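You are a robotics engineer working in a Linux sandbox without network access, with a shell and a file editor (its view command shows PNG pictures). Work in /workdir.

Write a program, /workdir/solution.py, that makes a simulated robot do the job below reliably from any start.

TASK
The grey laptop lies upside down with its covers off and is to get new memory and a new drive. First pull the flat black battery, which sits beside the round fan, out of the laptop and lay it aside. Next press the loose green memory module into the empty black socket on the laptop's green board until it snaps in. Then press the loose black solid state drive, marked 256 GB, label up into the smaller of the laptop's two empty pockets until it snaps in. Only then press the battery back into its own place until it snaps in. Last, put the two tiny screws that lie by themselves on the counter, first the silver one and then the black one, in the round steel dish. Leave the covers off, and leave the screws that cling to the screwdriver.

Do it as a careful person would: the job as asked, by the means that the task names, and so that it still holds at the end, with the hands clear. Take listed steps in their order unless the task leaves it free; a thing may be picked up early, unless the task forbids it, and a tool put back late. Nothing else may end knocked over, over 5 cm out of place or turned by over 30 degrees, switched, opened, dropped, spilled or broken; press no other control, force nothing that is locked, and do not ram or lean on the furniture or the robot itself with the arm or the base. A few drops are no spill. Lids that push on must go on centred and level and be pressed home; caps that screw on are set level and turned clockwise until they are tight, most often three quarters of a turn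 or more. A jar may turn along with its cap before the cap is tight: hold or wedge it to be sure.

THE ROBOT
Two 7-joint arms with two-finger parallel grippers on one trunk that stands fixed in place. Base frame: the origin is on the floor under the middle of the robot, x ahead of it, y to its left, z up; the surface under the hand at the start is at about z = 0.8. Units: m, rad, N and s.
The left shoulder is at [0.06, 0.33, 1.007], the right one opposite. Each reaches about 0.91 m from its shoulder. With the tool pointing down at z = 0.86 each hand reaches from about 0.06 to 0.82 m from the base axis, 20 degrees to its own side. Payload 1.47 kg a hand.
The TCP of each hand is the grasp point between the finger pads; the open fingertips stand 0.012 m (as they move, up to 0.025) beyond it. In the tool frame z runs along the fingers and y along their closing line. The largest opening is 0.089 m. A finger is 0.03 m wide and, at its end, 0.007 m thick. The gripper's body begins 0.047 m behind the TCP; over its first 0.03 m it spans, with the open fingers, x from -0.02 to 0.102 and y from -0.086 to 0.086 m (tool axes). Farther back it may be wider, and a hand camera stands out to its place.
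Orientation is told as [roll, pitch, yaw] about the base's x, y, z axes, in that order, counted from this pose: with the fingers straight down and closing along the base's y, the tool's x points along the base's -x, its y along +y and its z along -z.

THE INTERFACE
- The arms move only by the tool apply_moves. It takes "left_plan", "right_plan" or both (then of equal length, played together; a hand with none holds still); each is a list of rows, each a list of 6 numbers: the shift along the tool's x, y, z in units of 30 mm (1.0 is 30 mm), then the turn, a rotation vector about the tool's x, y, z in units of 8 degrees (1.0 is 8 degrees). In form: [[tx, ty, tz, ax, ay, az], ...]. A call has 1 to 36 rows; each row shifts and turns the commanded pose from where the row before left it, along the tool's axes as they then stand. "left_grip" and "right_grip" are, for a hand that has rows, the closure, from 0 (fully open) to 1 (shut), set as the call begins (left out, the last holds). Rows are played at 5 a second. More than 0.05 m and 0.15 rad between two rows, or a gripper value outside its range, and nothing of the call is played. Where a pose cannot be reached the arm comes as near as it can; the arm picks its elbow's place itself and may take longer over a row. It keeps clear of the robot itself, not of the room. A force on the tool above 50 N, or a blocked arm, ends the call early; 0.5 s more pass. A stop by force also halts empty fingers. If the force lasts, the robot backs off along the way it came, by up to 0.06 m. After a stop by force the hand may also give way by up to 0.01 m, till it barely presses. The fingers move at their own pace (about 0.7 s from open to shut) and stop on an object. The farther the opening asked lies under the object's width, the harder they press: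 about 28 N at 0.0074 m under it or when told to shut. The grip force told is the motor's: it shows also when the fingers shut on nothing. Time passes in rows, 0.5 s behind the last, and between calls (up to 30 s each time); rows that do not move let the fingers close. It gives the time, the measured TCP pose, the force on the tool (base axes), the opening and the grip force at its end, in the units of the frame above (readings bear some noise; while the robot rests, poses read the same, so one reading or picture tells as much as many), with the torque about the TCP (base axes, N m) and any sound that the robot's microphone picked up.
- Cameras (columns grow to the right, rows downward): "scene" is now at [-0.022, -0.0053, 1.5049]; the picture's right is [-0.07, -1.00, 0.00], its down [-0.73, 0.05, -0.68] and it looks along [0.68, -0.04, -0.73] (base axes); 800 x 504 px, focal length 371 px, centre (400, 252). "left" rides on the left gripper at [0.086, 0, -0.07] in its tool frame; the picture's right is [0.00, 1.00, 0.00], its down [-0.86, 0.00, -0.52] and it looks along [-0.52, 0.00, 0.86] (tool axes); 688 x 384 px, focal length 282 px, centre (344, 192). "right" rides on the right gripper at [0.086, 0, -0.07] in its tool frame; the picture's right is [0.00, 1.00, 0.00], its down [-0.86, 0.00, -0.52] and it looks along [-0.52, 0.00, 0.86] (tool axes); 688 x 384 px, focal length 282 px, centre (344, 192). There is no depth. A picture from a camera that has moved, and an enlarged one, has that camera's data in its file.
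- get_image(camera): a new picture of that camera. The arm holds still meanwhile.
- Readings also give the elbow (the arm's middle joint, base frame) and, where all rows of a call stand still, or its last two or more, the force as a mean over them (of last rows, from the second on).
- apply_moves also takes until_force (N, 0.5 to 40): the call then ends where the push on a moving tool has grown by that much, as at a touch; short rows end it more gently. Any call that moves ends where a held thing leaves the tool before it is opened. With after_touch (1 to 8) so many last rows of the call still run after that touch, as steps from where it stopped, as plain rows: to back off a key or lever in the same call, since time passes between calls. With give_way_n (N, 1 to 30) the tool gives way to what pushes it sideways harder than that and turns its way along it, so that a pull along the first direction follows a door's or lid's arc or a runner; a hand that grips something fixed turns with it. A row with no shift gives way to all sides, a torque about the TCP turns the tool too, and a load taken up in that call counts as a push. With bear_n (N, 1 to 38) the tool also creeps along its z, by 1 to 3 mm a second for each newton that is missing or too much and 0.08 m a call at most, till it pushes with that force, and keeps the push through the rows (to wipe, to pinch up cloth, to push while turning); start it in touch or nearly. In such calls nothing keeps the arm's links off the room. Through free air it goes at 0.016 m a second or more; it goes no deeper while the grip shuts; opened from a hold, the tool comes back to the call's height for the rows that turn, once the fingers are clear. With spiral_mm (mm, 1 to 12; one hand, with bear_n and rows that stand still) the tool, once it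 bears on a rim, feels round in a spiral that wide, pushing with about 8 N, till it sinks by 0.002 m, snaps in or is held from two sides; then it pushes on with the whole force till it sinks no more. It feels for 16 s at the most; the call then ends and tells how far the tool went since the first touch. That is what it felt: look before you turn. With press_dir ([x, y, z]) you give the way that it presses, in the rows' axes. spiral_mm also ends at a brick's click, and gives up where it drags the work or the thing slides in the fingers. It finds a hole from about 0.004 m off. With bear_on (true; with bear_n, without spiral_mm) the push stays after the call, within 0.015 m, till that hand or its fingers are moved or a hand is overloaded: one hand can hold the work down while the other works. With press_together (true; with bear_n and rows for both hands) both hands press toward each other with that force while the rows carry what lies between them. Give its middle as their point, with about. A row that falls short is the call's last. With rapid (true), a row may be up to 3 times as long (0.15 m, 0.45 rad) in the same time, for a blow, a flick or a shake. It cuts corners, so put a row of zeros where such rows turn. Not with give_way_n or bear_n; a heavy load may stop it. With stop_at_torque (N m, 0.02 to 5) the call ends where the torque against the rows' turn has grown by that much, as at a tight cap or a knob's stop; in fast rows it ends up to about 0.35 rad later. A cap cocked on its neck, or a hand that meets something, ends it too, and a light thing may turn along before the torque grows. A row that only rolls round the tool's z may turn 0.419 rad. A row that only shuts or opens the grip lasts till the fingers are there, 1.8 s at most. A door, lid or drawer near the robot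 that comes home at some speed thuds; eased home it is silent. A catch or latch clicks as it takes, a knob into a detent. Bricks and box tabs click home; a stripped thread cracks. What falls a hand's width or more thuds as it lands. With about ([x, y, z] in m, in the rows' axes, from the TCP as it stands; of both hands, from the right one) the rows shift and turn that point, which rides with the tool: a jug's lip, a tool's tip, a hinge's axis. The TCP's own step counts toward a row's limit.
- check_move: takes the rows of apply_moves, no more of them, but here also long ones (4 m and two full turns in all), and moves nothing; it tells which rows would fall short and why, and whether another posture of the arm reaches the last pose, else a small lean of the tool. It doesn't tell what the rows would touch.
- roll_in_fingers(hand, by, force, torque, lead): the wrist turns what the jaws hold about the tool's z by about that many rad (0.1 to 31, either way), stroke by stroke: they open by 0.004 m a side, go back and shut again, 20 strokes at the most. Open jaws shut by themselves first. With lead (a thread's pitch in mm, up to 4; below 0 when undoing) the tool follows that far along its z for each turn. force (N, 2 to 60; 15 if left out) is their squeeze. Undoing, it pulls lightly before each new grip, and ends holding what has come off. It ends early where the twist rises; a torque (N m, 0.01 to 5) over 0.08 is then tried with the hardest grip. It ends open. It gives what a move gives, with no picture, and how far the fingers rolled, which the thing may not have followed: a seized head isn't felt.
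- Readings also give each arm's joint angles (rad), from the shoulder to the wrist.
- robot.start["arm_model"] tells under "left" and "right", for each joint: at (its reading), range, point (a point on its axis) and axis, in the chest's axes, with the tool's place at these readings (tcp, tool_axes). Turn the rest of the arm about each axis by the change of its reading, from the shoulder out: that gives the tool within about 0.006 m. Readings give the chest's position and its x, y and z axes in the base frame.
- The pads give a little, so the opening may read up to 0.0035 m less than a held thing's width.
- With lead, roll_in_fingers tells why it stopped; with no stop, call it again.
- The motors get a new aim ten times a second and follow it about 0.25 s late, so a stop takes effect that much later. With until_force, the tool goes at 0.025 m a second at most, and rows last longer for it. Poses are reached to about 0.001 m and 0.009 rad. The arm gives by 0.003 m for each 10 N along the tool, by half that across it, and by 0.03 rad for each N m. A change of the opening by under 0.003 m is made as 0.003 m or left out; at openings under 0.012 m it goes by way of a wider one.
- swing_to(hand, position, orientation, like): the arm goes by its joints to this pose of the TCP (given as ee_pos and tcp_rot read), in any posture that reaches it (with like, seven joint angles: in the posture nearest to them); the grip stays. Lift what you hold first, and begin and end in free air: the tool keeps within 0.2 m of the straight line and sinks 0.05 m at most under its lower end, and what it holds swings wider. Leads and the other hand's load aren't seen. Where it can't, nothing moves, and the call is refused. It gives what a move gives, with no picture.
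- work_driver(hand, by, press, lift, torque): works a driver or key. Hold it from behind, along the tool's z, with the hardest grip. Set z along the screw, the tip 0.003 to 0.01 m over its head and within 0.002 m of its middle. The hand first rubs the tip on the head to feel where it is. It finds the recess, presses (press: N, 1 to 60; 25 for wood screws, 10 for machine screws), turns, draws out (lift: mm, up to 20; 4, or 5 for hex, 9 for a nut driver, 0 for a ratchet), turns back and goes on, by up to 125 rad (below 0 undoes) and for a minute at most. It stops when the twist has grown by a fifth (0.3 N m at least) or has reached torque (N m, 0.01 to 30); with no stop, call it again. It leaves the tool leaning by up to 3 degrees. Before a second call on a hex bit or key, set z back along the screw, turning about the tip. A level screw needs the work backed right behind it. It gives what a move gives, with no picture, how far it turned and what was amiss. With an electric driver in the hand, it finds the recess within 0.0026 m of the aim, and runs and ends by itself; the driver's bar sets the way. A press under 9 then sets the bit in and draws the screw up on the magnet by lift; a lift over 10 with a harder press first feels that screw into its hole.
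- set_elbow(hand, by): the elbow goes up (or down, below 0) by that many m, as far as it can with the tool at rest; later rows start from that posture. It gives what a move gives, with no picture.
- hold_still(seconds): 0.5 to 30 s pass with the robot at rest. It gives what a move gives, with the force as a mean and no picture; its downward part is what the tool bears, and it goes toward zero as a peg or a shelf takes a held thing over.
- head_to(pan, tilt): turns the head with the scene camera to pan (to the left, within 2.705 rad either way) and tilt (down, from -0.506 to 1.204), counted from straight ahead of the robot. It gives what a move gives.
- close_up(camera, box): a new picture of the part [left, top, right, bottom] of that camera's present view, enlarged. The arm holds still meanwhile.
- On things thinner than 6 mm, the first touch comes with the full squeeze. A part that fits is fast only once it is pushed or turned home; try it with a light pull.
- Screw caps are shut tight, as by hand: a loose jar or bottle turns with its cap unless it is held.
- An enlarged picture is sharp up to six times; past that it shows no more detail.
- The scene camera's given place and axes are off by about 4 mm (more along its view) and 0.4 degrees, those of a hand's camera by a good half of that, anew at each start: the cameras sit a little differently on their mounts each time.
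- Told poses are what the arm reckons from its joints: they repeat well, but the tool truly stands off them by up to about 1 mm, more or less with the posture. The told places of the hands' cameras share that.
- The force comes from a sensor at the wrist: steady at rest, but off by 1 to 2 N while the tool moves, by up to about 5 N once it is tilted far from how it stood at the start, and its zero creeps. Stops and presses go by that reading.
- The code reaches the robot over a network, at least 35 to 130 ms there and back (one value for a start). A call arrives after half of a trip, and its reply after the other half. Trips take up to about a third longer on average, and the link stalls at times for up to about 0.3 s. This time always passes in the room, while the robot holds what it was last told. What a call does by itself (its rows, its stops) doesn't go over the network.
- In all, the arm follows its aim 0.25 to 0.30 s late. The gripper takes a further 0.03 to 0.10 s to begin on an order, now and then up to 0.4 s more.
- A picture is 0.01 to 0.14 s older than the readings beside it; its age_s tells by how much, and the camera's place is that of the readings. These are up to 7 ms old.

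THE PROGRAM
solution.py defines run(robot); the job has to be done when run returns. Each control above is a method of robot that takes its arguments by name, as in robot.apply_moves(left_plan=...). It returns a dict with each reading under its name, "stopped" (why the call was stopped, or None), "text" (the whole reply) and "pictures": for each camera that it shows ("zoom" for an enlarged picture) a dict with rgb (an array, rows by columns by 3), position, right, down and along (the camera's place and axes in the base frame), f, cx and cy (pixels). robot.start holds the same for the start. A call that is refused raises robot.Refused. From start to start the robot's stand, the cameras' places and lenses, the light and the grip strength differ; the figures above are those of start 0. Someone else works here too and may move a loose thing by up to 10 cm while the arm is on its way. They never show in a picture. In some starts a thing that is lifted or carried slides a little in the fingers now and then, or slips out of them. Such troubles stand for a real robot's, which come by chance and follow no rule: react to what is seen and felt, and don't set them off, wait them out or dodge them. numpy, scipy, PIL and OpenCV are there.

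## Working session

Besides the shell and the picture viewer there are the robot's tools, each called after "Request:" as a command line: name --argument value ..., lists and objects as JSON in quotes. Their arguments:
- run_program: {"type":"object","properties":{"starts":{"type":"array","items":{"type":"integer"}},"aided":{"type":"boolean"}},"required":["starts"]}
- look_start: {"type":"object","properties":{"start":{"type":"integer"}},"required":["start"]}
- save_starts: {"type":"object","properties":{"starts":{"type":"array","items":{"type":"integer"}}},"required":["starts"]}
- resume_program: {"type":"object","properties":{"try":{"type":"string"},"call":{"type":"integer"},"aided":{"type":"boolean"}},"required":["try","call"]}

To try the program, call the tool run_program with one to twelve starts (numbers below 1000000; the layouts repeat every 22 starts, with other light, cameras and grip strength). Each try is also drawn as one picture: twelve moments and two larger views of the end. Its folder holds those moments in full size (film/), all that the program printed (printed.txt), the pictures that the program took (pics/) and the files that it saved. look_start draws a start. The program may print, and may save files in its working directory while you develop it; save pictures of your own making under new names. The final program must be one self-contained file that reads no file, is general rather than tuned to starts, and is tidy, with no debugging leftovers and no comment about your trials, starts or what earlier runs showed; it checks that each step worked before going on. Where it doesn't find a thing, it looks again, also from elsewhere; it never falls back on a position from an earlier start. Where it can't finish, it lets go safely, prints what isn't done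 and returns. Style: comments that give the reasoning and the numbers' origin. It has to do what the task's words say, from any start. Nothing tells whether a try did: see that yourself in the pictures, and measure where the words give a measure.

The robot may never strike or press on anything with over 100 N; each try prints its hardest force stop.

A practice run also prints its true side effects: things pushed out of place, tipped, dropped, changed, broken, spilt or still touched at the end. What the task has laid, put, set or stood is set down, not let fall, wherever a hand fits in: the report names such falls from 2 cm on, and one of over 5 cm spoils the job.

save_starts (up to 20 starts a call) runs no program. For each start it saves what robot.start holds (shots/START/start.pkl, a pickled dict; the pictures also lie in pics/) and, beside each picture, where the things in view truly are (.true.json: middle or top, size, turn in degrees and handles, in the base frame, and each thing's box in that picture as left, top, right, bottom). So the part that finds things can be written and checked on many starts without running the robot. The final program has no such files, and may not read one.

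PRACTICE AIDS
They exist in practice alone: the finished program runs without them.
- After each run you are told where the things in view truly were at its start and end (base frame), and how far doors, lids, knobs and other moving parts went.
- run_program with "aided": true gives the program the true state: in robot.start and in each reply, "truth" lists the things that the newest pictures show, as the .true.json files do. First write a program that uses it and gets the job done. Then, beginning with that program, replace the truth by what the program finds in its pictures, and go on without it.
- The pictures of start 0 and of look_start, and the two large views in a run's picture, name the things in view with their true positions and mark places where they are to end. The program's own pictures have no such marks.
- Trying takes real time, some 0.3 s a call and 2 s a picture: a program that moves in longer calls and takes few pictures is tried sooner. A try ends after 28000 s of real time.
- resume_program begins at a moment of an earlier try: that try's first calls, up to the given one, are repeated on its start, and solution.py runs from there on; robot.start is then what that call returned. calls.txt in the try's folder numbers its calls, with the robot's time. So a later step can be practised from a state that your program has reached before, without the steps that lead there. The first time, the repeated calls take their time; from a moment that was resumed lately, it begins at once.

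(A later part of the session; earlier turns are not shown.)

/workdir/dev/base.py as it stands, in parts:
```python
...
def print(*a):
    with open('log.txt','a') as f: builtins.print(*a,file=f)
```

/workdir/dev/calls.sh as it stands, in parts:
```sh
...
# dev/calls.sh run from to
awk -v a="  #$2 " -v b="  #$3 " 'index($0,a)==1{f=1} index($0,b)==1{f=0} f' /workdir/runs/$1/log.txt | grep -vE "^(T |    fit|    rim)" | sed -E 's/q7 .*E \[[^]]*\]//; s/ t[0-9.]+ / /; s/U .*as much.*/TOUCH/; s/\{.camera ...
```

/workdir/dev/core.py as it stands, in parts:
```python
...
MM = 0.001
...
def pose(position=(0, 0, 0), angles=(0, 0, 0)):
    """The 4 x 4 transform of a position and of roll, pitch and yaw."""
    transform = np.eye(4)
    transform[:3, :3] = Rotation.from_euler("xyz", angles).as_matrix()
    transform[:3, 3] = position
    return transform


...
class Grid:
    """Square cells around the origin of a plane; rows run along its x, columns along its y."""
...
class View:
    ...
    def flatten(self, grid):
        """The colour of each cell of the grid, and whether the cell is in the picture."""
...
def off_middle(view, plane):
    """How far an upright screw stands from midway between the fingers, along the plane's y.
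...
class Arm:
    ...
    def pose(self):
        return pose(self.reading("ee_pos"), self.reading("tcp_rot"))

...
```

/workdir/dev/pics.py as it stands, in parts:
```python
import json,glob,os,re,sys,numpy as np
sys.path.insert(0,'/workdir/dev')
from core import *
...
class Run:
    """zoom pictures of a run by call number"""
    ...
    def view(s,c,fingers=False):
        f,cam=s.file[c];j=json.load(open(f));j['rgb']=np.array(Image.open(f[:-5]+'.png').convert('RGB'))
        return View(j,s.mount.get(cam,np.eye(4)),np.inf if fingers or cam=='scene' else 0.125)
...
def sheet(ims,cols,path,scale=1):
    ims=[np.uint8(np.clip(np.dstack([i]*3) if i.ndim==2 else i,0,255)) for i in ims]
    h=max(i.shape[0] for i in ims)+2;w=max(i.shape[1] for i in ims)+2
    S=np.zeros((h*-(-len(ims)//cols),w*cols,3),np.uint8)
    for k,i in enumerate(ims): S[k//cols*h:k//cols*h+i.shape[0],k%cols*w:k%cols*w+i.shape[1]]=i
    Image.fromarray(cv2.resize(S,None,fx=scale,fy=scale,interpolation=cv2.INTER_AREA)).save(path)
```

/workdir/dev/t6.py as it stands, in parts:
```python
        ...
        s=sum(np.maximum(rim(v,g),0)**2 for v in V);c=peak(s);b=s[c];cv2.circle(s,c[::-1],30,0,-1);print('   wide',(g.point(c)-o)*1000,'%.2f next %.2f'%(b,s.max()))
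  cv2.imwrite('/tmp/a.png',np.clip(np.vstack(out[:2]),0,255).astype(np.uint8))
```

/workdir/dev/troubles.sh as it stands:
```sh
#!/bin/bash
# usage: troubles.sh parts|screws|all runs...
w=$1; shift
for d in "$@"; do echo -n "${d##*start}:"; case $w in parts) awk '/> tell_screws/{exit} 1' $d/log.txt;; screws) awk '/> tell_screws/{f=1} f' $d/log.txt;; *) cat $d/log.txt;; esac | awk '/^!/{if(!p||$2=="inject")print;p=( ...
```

Request:
run_program --starts '[159,160,161,162,163,164,165,166,167,168,169,170]'

```text
start 159: the program ran to its end; ended at 5692 s after 5805 calls; force stops 2, the hardest at 65 N; side effects: none; picture: runs/025_start159/film.png
truly, at the start (base frame, m): laptop middle [0.504, -0.023, 0.816], turned -85.0 degrees; steel parts dish middle [0.74, -0.12, 0.822], turned -90.0 degrees; cross-head screwdriver middle [0.421, -0.327, 0.81], turned -91.0 degrees; laptop lid middle [0.503, -0.023, 0.805], turned to -0.0 degrees (shut 0.0, open 135.0); eight gigabyte memory module middle [0.492, -0.302, 0.804], turned -99.0 degrees; solid state drive middle [0.54, 0.29, 0.803], turned -90.0 degrees; cooling fan middle [0.563, -0.152, 0.818], turned to -0.0 degrees (shut 0.0, open 360.0); laptop battery middle [0.555, -0.061, 0.818], turned -85.0 degrees; swivel cap middle [0.419, -0.447, 0.81], turned to 0.0 degrees (shut 0.0, open 360.0)
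truly, at the end (base frame, m): laptop middle [0.506, -0.024, 0.816], turned -84.0 degrees; steel parts dish middle [0.74, -0.12, 0.822], turned -90.0 degrees; swivel cap middle [0.419, -0.447, 0.81], turned to 0.0 degrees (shut 0.0, open 360.0); cross-head screwdriver middle [0.421, -0.327, 0.81], turned -91.0 degrees; anti-slip mat middle [0.557, -0.539, 0.801], its own corners [[0.417, 0.023, 0.801], [0.399, -1.096, 0.801], [0.697, -1.101, 0.801], [0.715, 0.018, 0.801]], 100% lying open; tester screwdriver middle [0.591, -0.773, 0.809], turned -91.0 degrees; cleaning cloth middle [0.642, 0.738, 0.801], its own corners [[0.524, 0.844, 0.801], [0.534, 0.627, 0.802], [0.754, 0.636, 0.802], [0.744, 0.853, 0.802]], 100% lying open
truly, parts that move: laptop lid turns from 0 (shut) to 135 (open) degrees: -0 at the start, -0 to -0 on the way, -0 at the end; cooling fan turns from 0 (shut) to 360 (open) degrees: -0 at the start, -0 to 0.1 on the way, 0.1 at the end; swivel cap turns from 0 (shut) to 360 (open) degrees: 0 at the start, 0 to 0 on the way, 0 at the end; eject key slides from 0 (shut) to 1 (open) mm: -0 at the start, -0 to -0 on the way, -0 at the end; disc tray slides from 0 (shut) to 115 (open) mm: 0 at the start, 0 to 0 on the way, 0 at the end; middle right sliding door slides from 0 (shut) to 500 (open) mm: 0 at the start, 0 to 0 on the way, 0 at the end; middle left sliding door slides from 0 (shut) to 500 (open) mm: 0 at the start, 0 to 0 on the way, 0 at the end
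Stopped, as the screw is nowhere to be seen. Not done: put the black screw in the dish.

start 160: the program ran to its end; ended at 554 s after 432 calls; force stops 1, the hardest at 54 N; side effects: none; picture: runs/025_start160/film.png
truly, at the start (base frame, m): laptop middle [0.454, 0.027, 0.816], turned -85.0 degrees; steel parts dish middle [0.69, -0.07, 0.822], turned -90.0 degrees; cooling fan middle [0.513, -0.102, 0.818], turned to -0.0 degrees (shut 0.0, open 360.0); eight gigabyte memory module middle [0.442, -0.252, 0.804], turned -99.0 degrees; laptop battery middle [0.505, -0.011, 0.818], turned -85.0 degrees; cross-head screwdriver middle [0.371, -0.277, 0.81], turned -91.0 degrees; laptop lid middle [0.453, 0.027, 0.805], turned to -0.0 degrees (shut 0.0, open 135.0); swivel cap middle [0.369, -0.397, 0.81], turned to 0.0 degrees (shut 0.0, open 360.0); solid state drive middle [0.49, 0.34, 0.803], turned -90.0 degrees
truly, at the end (base frame, m): laptop middle [0.454, 0.027, 0.816], turned -85.0 degrees; laptop screw middle [0.671, -0.057, 0.819], turned -2.0 degrees; steel parts dish middle [0.69, -0.07, 0.822], turned -90.0 degrees; laptop screw middle [0.679, -0.091, 0.819], turned -75.0 degrees; swivel cap middle [0.369, -0.397, 0.81], turned to 0.0 degrees (shut 0.0, open 360.0); anti-slip mat middle [0.507, -0.489, 0.801], its own corners [[0.367, 0.073, 0.801], [0.349, -1.047, 0.801], [0.647, -1.051, 0.801], [0.665, 0.068, 0.801]], 100% lying open; cross-head screwdriver middle [0.371, -0.277, 0.81], turned -91.0 degrees; tester screwdriver middle [0.541, -0.723, 0.809], turned -91.0 degrees; cleaning cloth middle [0.592, 0.788, 0.801], its own corners [[0.474, 0.894, 0.801], [0.484, 0.677, 0.802], [0.704, 0.686, 0.802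], [0.694, 0.903, 0.802]], 100% lying open
truly, parts that move: cooling fan turns from 0 (shut) to 360 (open) degrees: -0 at the start, -0.1 to -0 on the way, -0.1 at the end; laptop lid turns from 0 (shut) to 135 (open) degrees: -0 at the start, -0 to -0 on the way, -0 at the end; swivel cap turns from 0 (shut) to 360 (open) degrees: 0 at the start, 0 to 0 on the way, 0 at the end; eject key slides from 0 (shut) to 1 (open) mm: -0 at the start, -0 to -0 on the way, -0 at the end; disc tray slides from 0 (shut) to 115 (open) mm: 0 at the start, 0 to 0 on the way, 0 at the end; middle right sliding door slides from 0 (shut) to 500 (open) mm: 0 at the start, 0 to 0 on the way, 0 at the end
All steps are done.

start 161: the program ran to its end; ended at 621 s after 451 calls; force stops 1, the hardest at 50 N; side effects: none; picture: runs/025_start161/film.png
truly, at the start (base frame, m): laptop middle [0.504, 0.027, 0.816], turned -85.0 degrees; steel parts dish middle [0.74, -0.07, 0.822], turned -90.0 degrees; eight gigabyte memory module middle [0.492, -0.252, 0.804], turned -99.0 degrees; cross-head screwdriver middle [0.421, -0.277, 0.81], turned -91.0 degrees; cooling fan middle [0.563, -0.102, 0.818], turned to -0.0 degrees (shut 0.0, open 360.0); laptop battery middle [0.555, -0.011, 0.818], turned -85.0 degrees; laptop lid middle [0.503, 0.027, 0.805], turned to -0.0 degrees (shut 0.0, open 135.0); swivel cap middle [0.419, -0.397, 0.81], turned to 0.0 degrees (shut 0.0, open 360.0); solid state drive middle [0.54, 0.34, 0.803], turned -90.0 degrees
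truly, at the end (base frame, m): laptop middle [0.505, 0.027, 0.816], turned -84.0 degrees; laptop screw middle [0.721, -0.061, 0.819], turned -93.0 degrees; steel parts dish middle [0.74, -0.07, 0.822], turned -90.0 degrees; laptop screw middle [0.729, -0.09, 0.819], turned -77.0 degrees; swivel cap middle [0.419, -0.397, 0.81], turned to 0.0 degrees (shut 0.0, open 360.0); cross-head screwdriver middle [0.421, -0.277, 0.81], turned -91.0 degrees; anti-slip mat middle [0.557, -0.489, 0.801], its own corners [[0.417, 0.073, 0.801], [0.399, -1.047, 0.801], [0.697, -1.051, 0.801], [0.715, 0.068, 0.801]], 100% lying open; tester screwdriver middle [0.591, -0.723, 0.809], turned -91.0 degrees
truly, parts that move: cooling fan turns from 0 (shut) to 360 (open) degrees: -0 at the start, -0 to -0 on the way, -0 at the end; laptop lid turns from 0 (shut) to 135 (open) degrees: -0 at the start, -0 to -0 on the way, -0 at the end; swivel cap turns from 0 (shut) to 360 (open) degrees: 0 at the start, 0 to 0 on the way, 0 at the end; disc tray slides from 0 (shut) to 115 (open) mm: 0 at the start, 0 to 0 on the way, 0 at the end; kitchen scale tare button slides from 0 (shut) to 2 (open) mm: -0 at the start, -0 to -0 on the way, -0 at the end; middle right sliding door slides from 0 (shut) to 500 (open) mm: 0 at the start, 0 to 0 on the way, 0 at the end
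All steps are done.

start 162: the program ran to its end; ended at 548 s after 416 calls; force stops 0; side effects: none; picture: runs/025_start162/film.png
truly, at the start (base frame, m): laptop middle [0.504, -0.023, 0.816], turned -85.0 degrees; steel parts dish middle [0.74, -0.12, 0.822], turned -90.0 degrees; eight gigabyte memory module middle [0.492, -0.302, 0.804], turned -99.0 degrees; cross-head screwdriver middle [0.421, -0.327, 0.81], turned -91.0 degrees; laptop lid middle [0.503, -0.023, 0.805], turned to -0.0 degrees (shut 0.0, open 135.0); cooling fan middle [0.563, -0.152, 0.818], turned to -0.0 degrees (shut 0.0, open 360.0); swivel cap middle [0.419, -0.447, 0.81], turned to 0.0 degrees (shut 0.0, open 360.0); laptop battery middle [0.555, -0.061, 0.818], turned -85.0 degrees; solid state drive middle [0.54, 0.29, 0.803], turned -90.0 degrees; anti-slip mat middle [0.557, -0.539, 0.801], its own corners [[0.417, 0.023, 0.801], [0.399, -1.097, 0.801], [0.697, -1.101, 0.801], [0.715, 0.018, 0.801]], 100% lying open
truly, at the end (base frame, m): laptop middle [0.504, -0.023, 0.816], turned -85.0 degrees; laptop screw middle [0.724, -0.111, 0.817], turned 70.0 degrees; steel parts dish middle [0.74, -0.12, 0.822], turned -90.0 degrees; laptop screw middle [0.727, -0.142, 0.819], turned -80.0 degrees; swivel cap middle [0.419, -0.447, 0.81], turned to 0.0 degrees (shut 0.0, open 360.0); cross-head screwdriver middle [0.421, -0.327, 0.81], turned -91.0 degrees; anti-slip mat middle [0.557, -0.539, 0.801], its own corners [[0.417, 0.023, 0.801], [0.399, -1.097, 0.801], [0.697, -1.101, 0.801], [0.715, 0.018, 0.801]], 100% lying open; tester screwdriver middle [0.591, -0.773, 0.809], turned -91.0 degrees; cleaning cloth middle [0.642, 0.738, 0.801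], its own corners [[0.524, 0.844, 0.801], [0.534, 0.627, 0.802], [0.754, 0.636, 0.802], [0.744, 0.853, 0.802]], 100% lying open
truly, parts that move: laptop lid turns from 0 (shut) to 135 (open) degrees: -0 at the start, -0 to -0 on the way, -0 at the end; cooling fan turns from 0 (shut) to 360 (open) degrees: -0 at the start, -0 to -0 on the way, 0 at the end; swivel cap turns from 0 (shut) to 360 (open) degrees: 0 at the start, 0 to 0 on the way, 0 at the end; disc tray slides from 0 (shut) to 115 (open) mm: 0 at the start, 0 to 0 on the way, 0 at the end; middle right sliding door slides from 0 (shut) to 500 (open) mm: 0 at the start, 0 to 0 on the way, 0 at the end; middle left sliding door slides from 0 (shut) to 500 (open) mm: 0 at the start, 0 to 0 on the way, 0 at the end
All steps are done.

start 163: the program ran to its end; ended at 613 s after 483 calls; force stops 1, the hardest at 50 N; side effects: none; picture: runs/025_start163/film.png
truly, at the start (base frame, m): laptop middle [0.454, 0.027, 0.816], turned -85.0 degrees; steel parts dish middle [0.69, -0.07, 0.822], turned -90.0 degrees; eight gigabyte memory module middle [0.442, -0.252, 0.804], turned -99.0 degrees; cooling fan middle [0.513, -0.102, 0.818], turned to -0.0 degrees (shut 0.0, open 360.0); cross-head screwdriver middle [0.371, -0.277, 0.81], turned -91.0 degrees; laptop lid middle [0.453, 0.027, 0.805], turned to -0.0 degrees (shut 0.0, open 135.0); laptop battery middle [0.505, -0.011, 0.818], turned -85.0 degrees; swivel cap middle [0.369, -0.397, 0.81], turned to 0.0 degrees (shut 0.0, open 360.0); solid state drive middle [0.49, 0.34, 0.803], turned -90.0 degrees; anti-slip mat middle [0.507, -0.489, 0.801], its own corners [[0.367, 0.073, 0.801], [0.349, -1.047,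 0.801], [0.647, -1.051, 0.801], [0.665, 0.068, 0.801]], 100% lying open
truly, at the end (base frame, m): laptop middle [0.455, 0.028, 0.816], turned -84.0 degrees; laptop screw middle [0.671, -0.058, 0.819], turned -5.0 degrees; steel parts dish middle [0.69, -0.07, 0.822], turned -90.0 degrees; laptop screw middle [0.681, -0.094, 0.817], turned -123.0 degrees; swivel cap middle [0.369, -0.397, 0.81], turned to 0.0 degrees (shut 0.0, open 360.0); anti-slip mat middle [0.507, -0.489, 0.801], its own corners [[0.367, 0.073, 0.801], [0.349, -1.047, 0.801], [0.647, -1.051, 0.801], [0.665, 0.068, 0.801]], 100% lying open; cross-head screwdriver middle [0.371, -0.277, 0.81], turned -91.0 degrees; tester screwdriver middle [0.541, -0.723, 0.809], turned -91.0 degrees; cleaning cloth middle [0.592, 0.788, 0.801], its own corners [[0.474, 0.894, 0.801], [0.484, 0.677, 0.802], [0.704, 0.686, 0.802], [0.694, 0.903, 0.802]], 100% lying open
truly, parts that move: cooling fan turns from 0 (shut) to 360 (open) degrees: -0 at the start, -0 to -0 on the way, -0 at the end; laptop lid turns from 0 (shut) to 135 (open) degrees: -0 at the start, -0 to -0 on the way, -0 at the end; swivel cap turns from 0 (shut) to 360 (open) degrees: 0 at the start, 0 to 0 on the way, 0 at the end; eject key slides from 0 (shut) to 1 (open) mm: -0 at the start, -0 to -0 on the way, -0 at the end; disc tray slides from 0 (shut) to 115 (open) mm: 0 at the start, 0 to 0 on the way, 0 at the end; middle right sliding door slides from 0 (shut) to 500 (open) mm: 0 at the start, 0 to 0 on the way, 0 at the end
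All steps are done.

start 164: the program ran to its end; ended at 649 s after 494 calls; force stops 0; side effects: none; picture: runs/025_start164/film.png
truly, at the start (base frame, m): laptop middle [0.504, 0.027, 0.816], turned -85.0 degrees; steel parts dish middle [0.74, -0.07, 0.822], turned -90.0 degrees; solid state drive middle [0.54, 0.34, 0.803], turned -90.0 degrees; laptop lid middle [0.503, 0.027, 0.805], turned to -0.0 degrees (shut 0.0, open 135.0); cross-head screwdriver middle [0.421, -0.277, 0.81], turned -91.0 degrees; eight gigabyte memory module middle [0.492, -0.252, 0.804], turned -99.0 degrees; laptop battery middle [0.555, -0.011, 0.818], turned -85.0 degrees; cooling fan middle [0.563, -0.102, 0.818], turned to -0.0 degrees (shut 0.0, open 360.0); swivel cap middle [0.419, -0.397, 0.81], turned to 0.0 degrees (shut 0.0, open 360.0)
truly, at the end (base frame, m): laptop middle [0.505, 0.026, 0.816], turned -84.0 degrees; laptop screw middle [0.718, -0.056, 0.819], turned -1.0 degrees; steel parts dish middle [0.74, -0.07, 0.822], turned -90.0 degrees; laptop screw middle [0.729, -0.09, 0.819], turned -79.0 degrees; swivel cap middle [0.419, -0.397, 0.81], turned to 0.0 degrees (shut 0.0, open 360.0); cross-head screwdriver middle [0.421, -0.277, 0.81], turned -91.0 degrees; anti-slip mat middle [0.557, -0.489, 0.801], its own corners [[0.417, 0.073, 0.801], [0.399, -1.047, 0.801], [0.697, -1.051, 0.801], [0.715, 0.068, 0.801]], 100% lying open; tester screwdriver middle [0.591, -0.723, 0.809], turned -91.0 degrees
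truly, parts that move: laptop lid turns from 0 (shut) to 135 (open) degrees: -0 at the start, -0 to -0 on the way, -0 at the end; cooling fan turns from 0 (shut) to 360 (open) degrees: -0 at the start, -0.2 to -0 on the way, -0.2 at the end; swivel cap turns from 0 (shut) to 360 (open) degrees: 0 at the start, 0 to 0 on the way, 0 at the end; disc tray slides from 0 (shut) to 115 (open) mm: 0 at the start, 0 to 0 on the way, 0 at the end; middle right sliding door slides from 0 (shut) to 500 (open) mm: 0 at the start, 0 to 0 on the way, 0 at the end; middle left sliding door slides from 0 (shut) to 500 (open) mm: 0 at the start, 0 to 0 on the way, 0 at the end
All steps are done.

start 165: the program ran to its end; ended at 673 s after 497 calls; force stops 1, the hardest at 50 N; side effects: none; picture: runs/025_start165/film.png
truly, at the start (base frame, m): laptop middle [0.504, -0.023, 0.816], turned -85.0 degrees; steel parts dish middle [0.74, -0.12, 0.822], turned -90.0 degrees; solid state drive middle [0.54, 0.29, 0.803], turned -90.0 degrees; cooling fan middle [0.563, -0.152, 0.818], turned to -0.0 degrees (shut 0.0, open 360.0); eight gigabyte memory module middle [0.492, -0.302, 0.804], turned -99.0 degrees; laptop battery middle [0.555, -0.061, 0.818], turned -85.0 degrees; cross-head screwdriver middle [0.421, -0.327, 0.81], turned -91.0 degrees; laptop lid middle [0.503, -0.023, 0.805], turned to -0.0 degrees (shut 0.0, open 135.0); swivel cap middle [0.419, -0.447, 0.81], turned to 0.0 degrees (shut 0.0, open 360.0)
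truly, at the end (base frame, m): laptop middle [0.507, -0.023, 0.816], turned -84.0 degrees; laptop screw middle [0.719, -0.109, 0.819], turned -6.0 degrees; steel parts dish middle [0.74, -0.12, 0.822], turned -90.0 degrees; laptop screw middle [0.73, -0.142, 0.819], turned -81.0 degrees; swivel cap middle [0.419, -0.447, 0.81], turned to 0.0 degrees (shut 0.0, open 360.0); cross-head screwdriver middle [0.421, -0.327, 0.81], turned -91.0 degrees; anti-slip mat middle [0.557, -0.539, 0.801], its own corners [[0.417, 0.023, 0.801], [0.399, -1.097, 0.801], [0.697, -1.101, 0.801], [0.715, 0.018, 0.801]], 100% lying open; tester screwdriver middle [0.591, -0.773, 0.809], turned -91.0 degrees; cleaning cloth middle [0.642, 0.738, 0.801], its own corners [[0.524, 0.844, 0.801], [0.534, 0.627, 0.802], [0.754, 0.636, 0.802], [0.744, 0.853, 0.802]], 100% lying open
truly, parts that move: cooling fan turns from 0 (shut) to 360 (open) degrees: -0 at the start, -0 to -0 on the way, 0 at the end; laptop lid turns from 0 (shut) to 135 (open) degrees: -0 at the start, -0 to -0 on the way, -0 at the end; swivel cap turns from 0 (shut) to 360 (open) degrees: 0 at the start, 0 to 0 on the way, 0 at the end; disc tray slides from 0 (shut) to 115 (open) mm: 0 at the start, 0 to 0 on the way, 0 at the end; middle right sliding door slides from 0 (shut) to 500 (open) mm: 0 at the start, 0 to 0 on the way, 0 at the end; middle left sliding door slides from 0 (shut) to 500 (open) mm: 0 at the start, 0 to 0 on the way, 0 at the end
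All steps are done.

start 166: the program ran to its end; ended at 621 s after 450 calls; force stops 2, the hardest at 50 N; side effects: none; picture: runs/025_start166/film.png
truly, at the start (base frame, m): laptop middle [0.454, 0.027, 0.816], turned -85.0 degrees; steel parts dish middle [0.69, -0.07, 0.822], turned -90.0 degrees; eight gigabyte memory module middle [0.442, -0.252, 0.804], turned -99.0 degrees; cooling fan middle [0.513, -0.102, 0.818], turned to -0.0 degrees (shut 0.0, open 360.0); cross-head screwdriver middle [0.371, -0.277, 0.81], turned -91.0 degrees; laptop battery middle [0.505, -0.011, 0.818], turned -85.0 degrees; swivel cap middle [0.369, -0.397, 0.81], turned to 0.0 degrees (shut 0.0, open 360.0); laptop lid middle [0.453, 0.027, 0.805], turned to -0.0 degrees (shut 0.0, open 135.0); anti-slip mat middle [0.507, -0.489, 0.801], its own corners [[0.367, 0.073, 0.801], [0.349, -1.047, 0.801], [0.647, -1.051, 0.801], [0.665, 0.068, 0.801]], 100% lying open; solid state drive middle [0.49, 0.34, 0.803], turned -90.0 degrees
truly, at the end (base frame, m): laptop middle [0.454, 0.027, 0.816], turned -84.0 degrees; laptop screw middle [0.671, -0.059, 0.819], turned -3.0 degrees; steel parts dish middle [0.69, -0.07, 0.822], turned -90.0 degrees; laptop screw middle [0.679, -0.092, 0.819], turned -75.0 degrees; swivel cap middle [0.37, -0.393, 0.811], turned to 0.0 degrees (shut 0.0, open 360.0); anti-slip mat middle [0.506, -0.485, 0.801], its own corners [[0.367, 0.074, 0.801], [0.347, -1.041, 0.801], [0.644, -1.047, 0.801], [0.665, 0.069, 0.801]], 100% lying open; cross-head screwdriver middle [0.372, -0.273, 0.81], turned -91.0 degrees; tester screwdriver middle [0.54, -0.719, 0.809], turned -92.0 degrees; cleaning cloth middle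 [0.592, 0.788, 0.801], its own corners [[0.474, 0.894, 0.801], [0.484, 0.677, 0.802], [0.704, 0.686, 0.802], [0.694, 0.903, 0.802]], 100% lying open
truly, parts that move: cooling fan turns from 0 (shut) to 360 (open) degrees: -0 at the start, -0 to 0.2 on the way, 0.2 at the end; swivel cap turns from 0 (shut) to 360 (open) degrees: 0 at the start, 0 to 0 on the way, 0 at the end; laptop lid turns from 0 (shut) to 135 (open) degrees: -0 at the start, -0 to -0 on the way, -0 at the end; disc tray slides from 0 (shut) to 115 (open) mm: 0 at the start, 0 to 0 on the way, 0 at the end; middle right sliding door slides from 0 (shut) to 500 (open) mm: 0 at the start, 0 to 0 on the way, 0 at the end
All steps are done.

start 167: the program ran to its end; ended at 552 s after 427 calls; force stops 0; side effects: none; picture: runs/025_start167/film.png
truly, at the start (base frame, m): laptop middle [0.504, 0.027, 0.816], turned -85.0 degrees; steel parts dish middle [0.74, -0.07, 0.822], turned -90.0 degrees; solid state drive middle [0.54, 0.34, 0.803], turned -90.0 degrees; laptop lid middle [0.503, 0.027, 0.805], turned to -0.0 degrees (shut 0.0, open 135.0); cross-head screwdriver middle [0.421, -0.277, 0.81], turned -91.0 degrees; laptop battery middle [0.555, -0.011, 0.818], turned -85.0 degrees; eight gigabyte memory module middle [0.492, -0.252, 0.804], turned -99.0 degrees; cooling fan middle [0.563, -0.102, 0.818], turned to -0.0 degrees (shut 0.0, open 360.0); swivel cap middle [0.419, -0.397, 0.81], turned to 0.0 degrees (shut 0.0, open 360.0)
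truly, at the end (base frame, m): laptop middle [0.504, 0.027, 0.816], turned -85.0 degrees; laptop screw middle [0.721, -0.057, 0.819], turned 1.0 degrees; steel parts dish middle [0.74, -0.07, 0.822], turned -90.0 degrees; laptop screw middle [0.731, -0.091, 0.819], turned -77.0 degrees; swivel cap middle [0.419, -0.397, 0.81], turned to 0.0 degrees (shut 0.0, open 360.0); cross-head screwdriver middle [0.421, -0.277, 0.81], turned -91.0 degrees; anti-slip mat middle [0.557, -0.489, 0.801], its own corners [[0.417, 0.073, 0.801], [0.399, -1.047, 0.801], [0.697, -1.051, 0.801], [0.715, 0.069, 0.801]], 100% lying open; tester screwdriver middle [0.591, -0.723, 0.809], turned -91.0 degrees
truly, parts that move: laptop lid turns from 0 (shut) to 135 (open) degrees: -0 at the start, -0 to -0 on the way, -0 at the end; cooling fan turns from 0 (shut) to 360 (open) degrees: -0 at the start, -0.1 to -0 on the way, -0 at the end; swivel cap turns from 0 (shut) to 360 (open) degrees: 0 at the start, 0 to 0 on the way, 0 at the end; disc tray slides from 0 (shut) to 115 (open) mm: 0 at the start, 0 to 0 on the way, 0 at the end; middle right sliding door slides from 0 (shut) to 500 (open) mm: 0 at the start, 0 to 0 on the way, 0 at the end; middle left sliding door slides from 0 (shut) to 500 (open) mm: 0 at the start, 0 to 0 on the way, 0 at the end
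All steps are done.

start 168: the program ran to its end; ended at 562 s after 420 calls; force stops 1, the hardest at 50 N; side effects: none; picture: runs/025_start168/film.png
truly, at the start (base frame, m): laptop middle [0.504, -0.023, 0.816], turned -85.0 degrees; steel parts dish middle [0.74, -0.12, 0.822], turned -90.0 degrees; cooling fan middle [0.563, -0.152, 0.818], turned to -0.0 degrees (shut 0.0, open 360.0); laptop lid middle [0.503, -0.023, 0.805], turned to -0.0 degrees (shut 0.0, open 135.0); laptop battery middle [0.555, -0.061, 0.818], turned -85.0 degrees; eight gigabyte memory module middle [0.492, -0.302, 0.804], turned -99.0 degrees; cross-head screwdriver middle [0.421, -0.327, 0.81], turned -91.0 degrees; swivel cap middle [0.419, -0.447, 0.81], turned to 0.0 degrees (shut 0.0, open 360.0); solid state drive middle [0.54, 0.29, 0.803], turned -90.0 degrees
truly, at the end (base frame, m): laptop middle [0.504, -0.022, 0.816], turned -85.0 degrees; laptop screw middle [0.72, -0.106, 0.819], turned -95.0 degrees; steel parts dish middle [0.74, -0.12, 0.822], turned -90.0 degrees; laptop screw middle [0.728, -0.14, 0.819], turned -82.0 degrees; swivel cap middle [0.419, -0.447, 0.81], turned to 0.0 degrees (shut 0.0, open 360.0); cross-head screwdriver middle [0.421, -0.327, 0.81], turned -91.0 degrees; anti-slip mat middle [0.557, -0.539, 0.801], its own corners [[0.417, 0.023, 0.801], [0.399, -1.097, 0.801], [0.697, -1.101, 0.801], [0.715, 0.018, 0.801]], 100% lying open; tester screwdriver middle [0.591, -0.773, 0.809], turned -91.0 degrees; cleaning cloth middle [0.642, 0.738, 0.801], its own corners [[0.524, 0.844, 0.801], [0.534, 0.627, 0.802], [0.754, 0.636, 0.802], [0.744, 0.853, 0.802]], 100% lying open
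truly, parts that move: cooling fan turns from 0 (shut) to 360 (open) degrees: -0 at the start, -0 to -0 on the way, -0 at the end; laptop lid turns from 0 (shut) to 135 (open) degrees: -0 at the start, -0 to -0 on the way, -0 at the end; swivel cap turns from 0 (shut) to 360 (open) degrees: 0 at the start, 0 to 0 on the way, 0 at the end; eject key slides from 0 (shut) to 1 (open) mm: -0 at the start, -0 to -0 on the way, -0 at the end; disc tray slides from 0 (shut) to 115 (open) mm: 0 at the start, 0 to 0 on the way, 0 at the end; middle right sliding door slides from 0 (shut) to 500 (open) mm: 0 at the start, 0 to 0 on the way, 0 at the end; middle left sliding door slides from 0 (shut) to 500 (open) mm: 0 at the start, 0 to 0 on the way, 0 at the end
All steps are done.

start 169: the program ran to its end; ended at 568 s after 444 calls; force stops 2, the hardest at 50 N; side effects: none; picture: runs/025_start169/film.png
truly, at the start (base frame, m): laptop middle [0.454, 0.027, 0.816], turned -85.0 degrees; steel parts dish middle [0.69, -0.07, 0.822], turned -90.0 degrees; laptop lid middle [0.453, 0.027, 0.805], turned to -0.0 degrees (shut 0.0, open 135.0); eight gigabyte memory module middle [0.442, -0.252, 0.804], turned -99.0 degrees; cross-head screwdriver middle [0.371, -0.277, 0.81], turned -91.0 degrees; cooling fan middle [0.513, -0.102, 0.818], turned to -0.0 degrees (shut 0.0, open 360.0); laptop battery middle [0.505, -0.011, 0.818], turned -85.0 degrees; solid state drive middle [0.49, 0.34, 0.803], turned -90.0 degrees; swivel cap middle [0.369, -0.397, 0.81], turned to 0.0 degrees (shut 0.0, open 360.0)
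truly, at the end (base frame, m): laptop middle [0.455, 0.028, 0.816], turned -84.0 degrees; laptop screw middle [0.669, -0.058, 0.819], turned -3.0 degrees; steel parts dish middle [0.69, -0.071, 0.822], turned -89.0 degrees; laptop screw middle [0.678, -0.091, 0.819], turned -75.0 degrees; swivel cap middle [0.369, -0.397, 0.81], turned to 0.0 degrees (shut 0.0, open 360.0); anti-slip mat middle [0.507, -0.489, 0.801], its own corners [[0.367, 0.073, 0.801], [0.349, -1.047, 0.801], [0.647, -1.051, 0.801], [0.665, 0.068, 0.801]], 100% lying open; cross-head screwdriver middle [0.371, -0.277, 0.81], turned -91.0 degrees; tester screwdriver middle [0.541, -0.723, 0.809], turned -92.0 degrees; cleaning cloth middle [0.592, 0.788, 0.801], its own corners [[0.474, 0.895, 0.801], [0.484, 0.677, 0.802], [0.703, 0.686, 0.802], [0.694, 0.903, 0.802]], 100% lying open
truly, parts that move: laptop lid turns from 0 (shut) to 135 (open) degrees: -0 at the start, -0 to -0 on the way, -0 at the end; cooling fan turns from 0 (shut) to 360 (open) degrees: -0 at the start, -0.1 to -0 on the way, -0.1 at the end; swivel cap turns from 0 (shut) to 360 (open) degrees: 0 at the start, 0 to 0 on the way, 0 at the end; disc tray slides from 0 (shut) to 115 (open) mm: 0 at the start, 0 to 0 on the way, 0 at the end; middle right sliding door slides from 0 (shut) to 500 (open) mm: 0 at the start, 0 to 0 on the way, 0 at the end
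All steps are done.

start 170: the program ran to its end; ended at 611 s after 446 calls; force stops 1, the hardest at 50 N; side effects: none; picture: runs/025_start170/film.png
truly, at the start (base frame, m): laptop middle [0.504, 0.027, 0.816], turned -85.0 degrees; steel parts dish middle [0.74, -0.07, 0.822], turned -90.0 degrees; laptop lid middle [0.503, 0.027, 0.805], turned to -0.0 degrees (shut 0.0, open 135.0); laptop battery middle [0.555, -0.011, 0.818], turned -85.0 degrees; cross-head screwdriver middle [0.421, -0.277, 0.81], turned -91.0 degrees; eight gigabyte memory module middle [0.492, -0.252, 0.804], turned -99.0 degrees; solid state drive middle [0.54, 0.34, 0.803], turned -90.0 degrees; cooling fan middle [0.563, -0.102, 0.818], turned to -0.0 degrees (shut 0.0, open 360.0); swivel cap middle [0.419, -0.397, 0.81], turned to 0.0 degrees (shut 0.0, open 360.0)
truly, at the end (base frame, m): laptop middle [0.504, 0.027, 0.816], turned -85.0 degrees; laptop screw middle [0.72, -0.058, 0.819], turned 0.0 degrees; steel parts dish middle [0.74, -0.07, 0.822], turned -91.0 degrees; laptop screw middle [0.728, -0.089, 0.819], turned -76.0 degrees; swivel cap middle [0.419, -0.397, 0.81], turned to 0.0 degrees (shut 0.0, open 360.0); cross-head screwdriver middle [0.421, -0.277, 0.81], turned -91.0 degrees; anti-slip mat middle [0.557, -0.489, 0.801], its own corners [[0.417, 0.073, 0.801], [0.399, -1.047, 0.801], [0.697, -1.051, 0.801], [0.715, 0.069, 0.801]], 100% lying open; tester screwdriver middle [0.591, -0.723, 0.809], turned -91.0 degrees
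truly, parts that move: laptop lid turns from 0 (shut) to 135 (open) degrees: -0 at the start, -0 to -0 on the way, -0 at the end; cooling fan turns from 0 (shut) to 360 (open) degrees: -0 at the start, -0 to 0.1 on the way, 0 at the end; swivel cap turns from 0 (shut) to 360 (open) degrees: 0 at the start, 0 to 0 on the way, 0 at the end; disc tray slides from 0 (shut) to 115 (open) mm: 0 at the start, 0 to 0 on the way, 0 at the end; middle right sliding door slides from 0 (shut) to 500 (open) mm: 0 at the start, 0 to 0 on the way, 0 at the end; middle left sliding door slides from 0 (shut) to 500 (open) mm: 0 at the start, 0 to 0 on the way, 0 at the end
All steps are done.
```

```bash
cd /workdir; dev/troubles.sh all runs/025_* | cut -c1-260; awk '/> pinch/{f++} f==2' runs/025_start159/log.txt | head -40 | grep -vE "^    fit" | sed -E 's/q7 .*E \[[^]]*\]//; s/ t[0-9.]+ / /' | tr -s ' ' | cut -c1-130
```

```text
159: carry SLIP; press_home STOP 60 N; pinch fingers miss screw;2x pinch fingers do not come down on counter beside screw;11x clear_away screw is nowhere to be seen; => Stopped, as the scre
160: press_home STOP 54 N; => All steps are done.
161: carry SLIP; press_home STOP 50 N; => All steps are done.
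162: => All steps are done.
163: take fingers miss mod; press_home STOP 50 N; => All steps are done.
164: take fingers miss mod; => All steps are done.
165:2x carry SLIP; press_home STOP 50 N; => All steps are done.
166: take fingers miss mod; press_home STOP 50 N; => All steps are done.
167: => All steps are done.
168: press_home STOP 50 N; => All steps are done.
169:2x press_home STOP 50 N; => All steps are done.
170: press_home STOP 50 N; => All steps are done.
> pinch @440
 #441 r n3 [ 619.7 -289.7 887.5] [ 0.1 -0.1 -174.6] F [-0.3, 0.0, -0.4] w 17.2 
 #442 r n1 [ 619.4 -291.3 861. ] [ 0.2 -0.1 -174.7] F [-0.5, -0.5, -0.2] w 17.2 
 #443 r n3 [ 620.2 -289.9 834.7] [ -0.3 0.1 -174.7] F [-0.2, -0.5, -0.3] w 17.2 
 #444 r n1 [ 620.4 -289.3 836.1] [ 0.1 0. -174.7] F [-0.1, -0.4, -0.4] w 17.2 
 #445 r n1 [ 620.3 -290.5 835.1] [ 0.1 0. -174.7] F [-0.2, -0.7, -0.2] w 17.2 
 #446 r n1 [ 620. -289.7 834.8] [ -0.3 0. -174.2] F [0.0, -0.5, -0.5] w 17.2 
 #447 r n29 [ 619.7 -289.7 827.9] [ -0.3 0.1 -174.2] F [-0.3, -0.1, 0.5] w 17.2 U d): the force on the tool changed by as much as 
 #448 close_up {'camera': 'right', 'box': [284, 211, 409, 281]} 
 #449 r n1 [ 619.6 -289.8 827.9] [ -0.3 0.1 -174.2] F [-0.3, -0.7, 0.3] w 17.2 
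 #450 r n1 [ 619.5 -289.7 828.8] [ -0.3 0. -174.1] F [0.0, -0.4, -0.4] w 17.2 
 #451 r n1 [ 619.6 -291. 828.8] [ -0.3 0. -174.2] F [-0.2, -0.2, -0.4] w 17.2 
 #452 r n1 [ 619.5 -289.6 828.9] [ -0.3 0. -174.2] F [-0.4, -0.4, 0.0] w 17.2 
 #453 r n1 [ 619.6 -290.9 827.9] [ -0.3 0. -174.2] F [-0.3, -0.4, -0.5] w 17.2 
 #454 r n1 [ 620. -290.7 829.3] [ -0.3 0.1 -174.2] F [-0.3, -0.2, -0.4] w 17.2 
 #455 r n3 [ 621.1 -290.5 831.5] [ -0.4 0.3 -174.2] F [-0.5, -0.4, -0.3] w 0.0 ): the force on the tool passed its limit at 65 N (
 #456 r n3 [ 621.2 -290.6 831.7] [ -0.4 0.3 -174.2] F [-0.2, -0.4, -0.2] w 0.0 
! pinch TROUBLE the fingers miss the screw
! clear_away TROUBLE the fingers miss the screw
> recover @456
 #457 r n3 [ 621.2 -290.6 831.8] [ -0.4 0.3 -174.2] F [-0.4, -0.3, -0.2] w 10.0 
 #458 r n5 [ 620.8 -290.1 870.6] [ -0.4 0.4 -174.2] F [-0.3, -0.5, -0.1] w 10.0 
> clear_away @458
> screw_at @458
 #459 r n1 [ 620.7 -290.3 887.4] [ -0.4 0.3 -174.2] F [-0.1, -0.4, -0.3] w 10.0 
 #460 r n5 [ 529.5 -219.7 888.1] [ 0. 30.6 -175.8] F [0.0, -0.4, -0.5] w 10.0 
 #461 r n1 [ 529.3 -221. 883.9] [ 0. 30.5 -175.8] F [-0.5, -0.8, -0.6] w 10.0 
 #462 close_up {'camera': 'right', 'box': [358, 54, 569, 171]} 
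 #463 r n1 [ 529.2 -220.8 887.9] [ 0. 30.5 -175.8] F [-0.6, -0.6, -0.4] w 10.0 
 #464 r n4 [ 539.3 -371.3 888.4] [ -0.1 29.9 -176.1] F [0.0, -0.8, -0.5] w 10.0 
 #465 r n1 [ 540.6 -371.8 884.2] [ 0.1 30.5 -176.1] F [-0.2, -0.1, -0.7] w 10.0 
 #466 close_up {'camera': 'right', 'box': [120, 55, 331, 172]} 
 #467 r n1 [ 540.5 -372. 887.7] [ 0.1 30.5 -176.2] F [-0.2, -0.8, -0.4] w 10.0 
 #468 r n5 [ 594.3 -291.8 918.5] [ 0.2 -4.2 -175.7] F [-0.2, -0.6, -0.2] w 10.0 
 #469 close_up {'camera': 'right', 'box': [239, 51, 450, 169]} 
 #470 r n3 [ 558.6 -293.8 901.8] [ -0.3 16.2 -176. ] F [-0.3, -0.6, -0.3] w 10.0 
 #471 close_up {'camera': 'right', 'box': [241, 56, 452, 174]} 
< screw_at [ 620.1 -290. 803.4] -> (array([ 620.9, -289.7, 803.4]), 93)
```

```bash
cd /workdir && awk '/> pinch/{f++} f>=3' runs/025_start159/log.txt | head -130 | grep -E "^[<>!]| U " | sed -E 's/q7 .*E \[[^]]*\]//; s/ t[0-9.]+ / /' | tr -s ' ' | cut -c1-130; cat > /tmp/s.py <<'E'
import sys,pickle;sys.path.insert(0,'/workdir/dev')
from pics import *
r=Run('025_start159')
p=np.array([.6205,-.290,.8034])
ims=[]
cs=[c for c in r.calls if 425<c<545]
print(cs)
for c in cs[:24]:
    v=r.view(c,fingers=True);im=v.flatten(Grid(pose(p,(0,0,np.radians(-174.2))),0.03,0.12*MM))[0]
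    im=np.uint8(im);cv2.putText(im,str(c),(4,14),0,0.5,(255,0,0));ims.append(im)
sheet(ims,6,'/tmp/a.png')
print(off_middle(r.view(448,fingers=True),pose(p,(0,0,np.radians(-174.2)))))
E
python3 /tmp/s.py
```

```text
> pinch @471
 #476 r n29 [ 621.3 -289.4 829.7] [ 0.2 0. -129.6] F [0.0, -0.1, 0.2] w 16.8 U d): the force on the tool changed by as much as was
! pinch TROUBLE the fingers do not come down on the counter beside the screw
! clear_away TROUBLE the fingers do not come down on the counter beside the screw
> recover @476
> clear_away @478
> screw_at @478
< screw_at [ 620.9 -289.7 803.4] -> (array([ 620.2, -288.1, 803.4]), 89)
> pinch @491
 #498 r n29 [ 620. -287.9 829.6] [ 0.1 0.3 140.2] F [-0.5, -0.5, 2.0] w 17.2 U d): the force on the tool changed by as much as was
! pinch TROUBLE the fingers do not come down on the counter beside the screw
! clear_away TROUBLE the fingers do not come down on the counter beside the screw
> recover @498
> clear_away @500
> screw_at @500
< screw_at [ 620.2 -288.1 803.4] -> None
> screw_at @547
< screw_at [ 769.6 -309.1 803.4] -> None
> screw_at @569
[426, 428, 431, 435, 438, 440, 448, 462, 466, 469, 471, 482, 486, 489, 491, 504, 508, 511, 513, 516, 519, 521, 523, 525, 527, 529, 531, 533, 535, 537, 539, 541, 543]
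0.0006999999999999992
```

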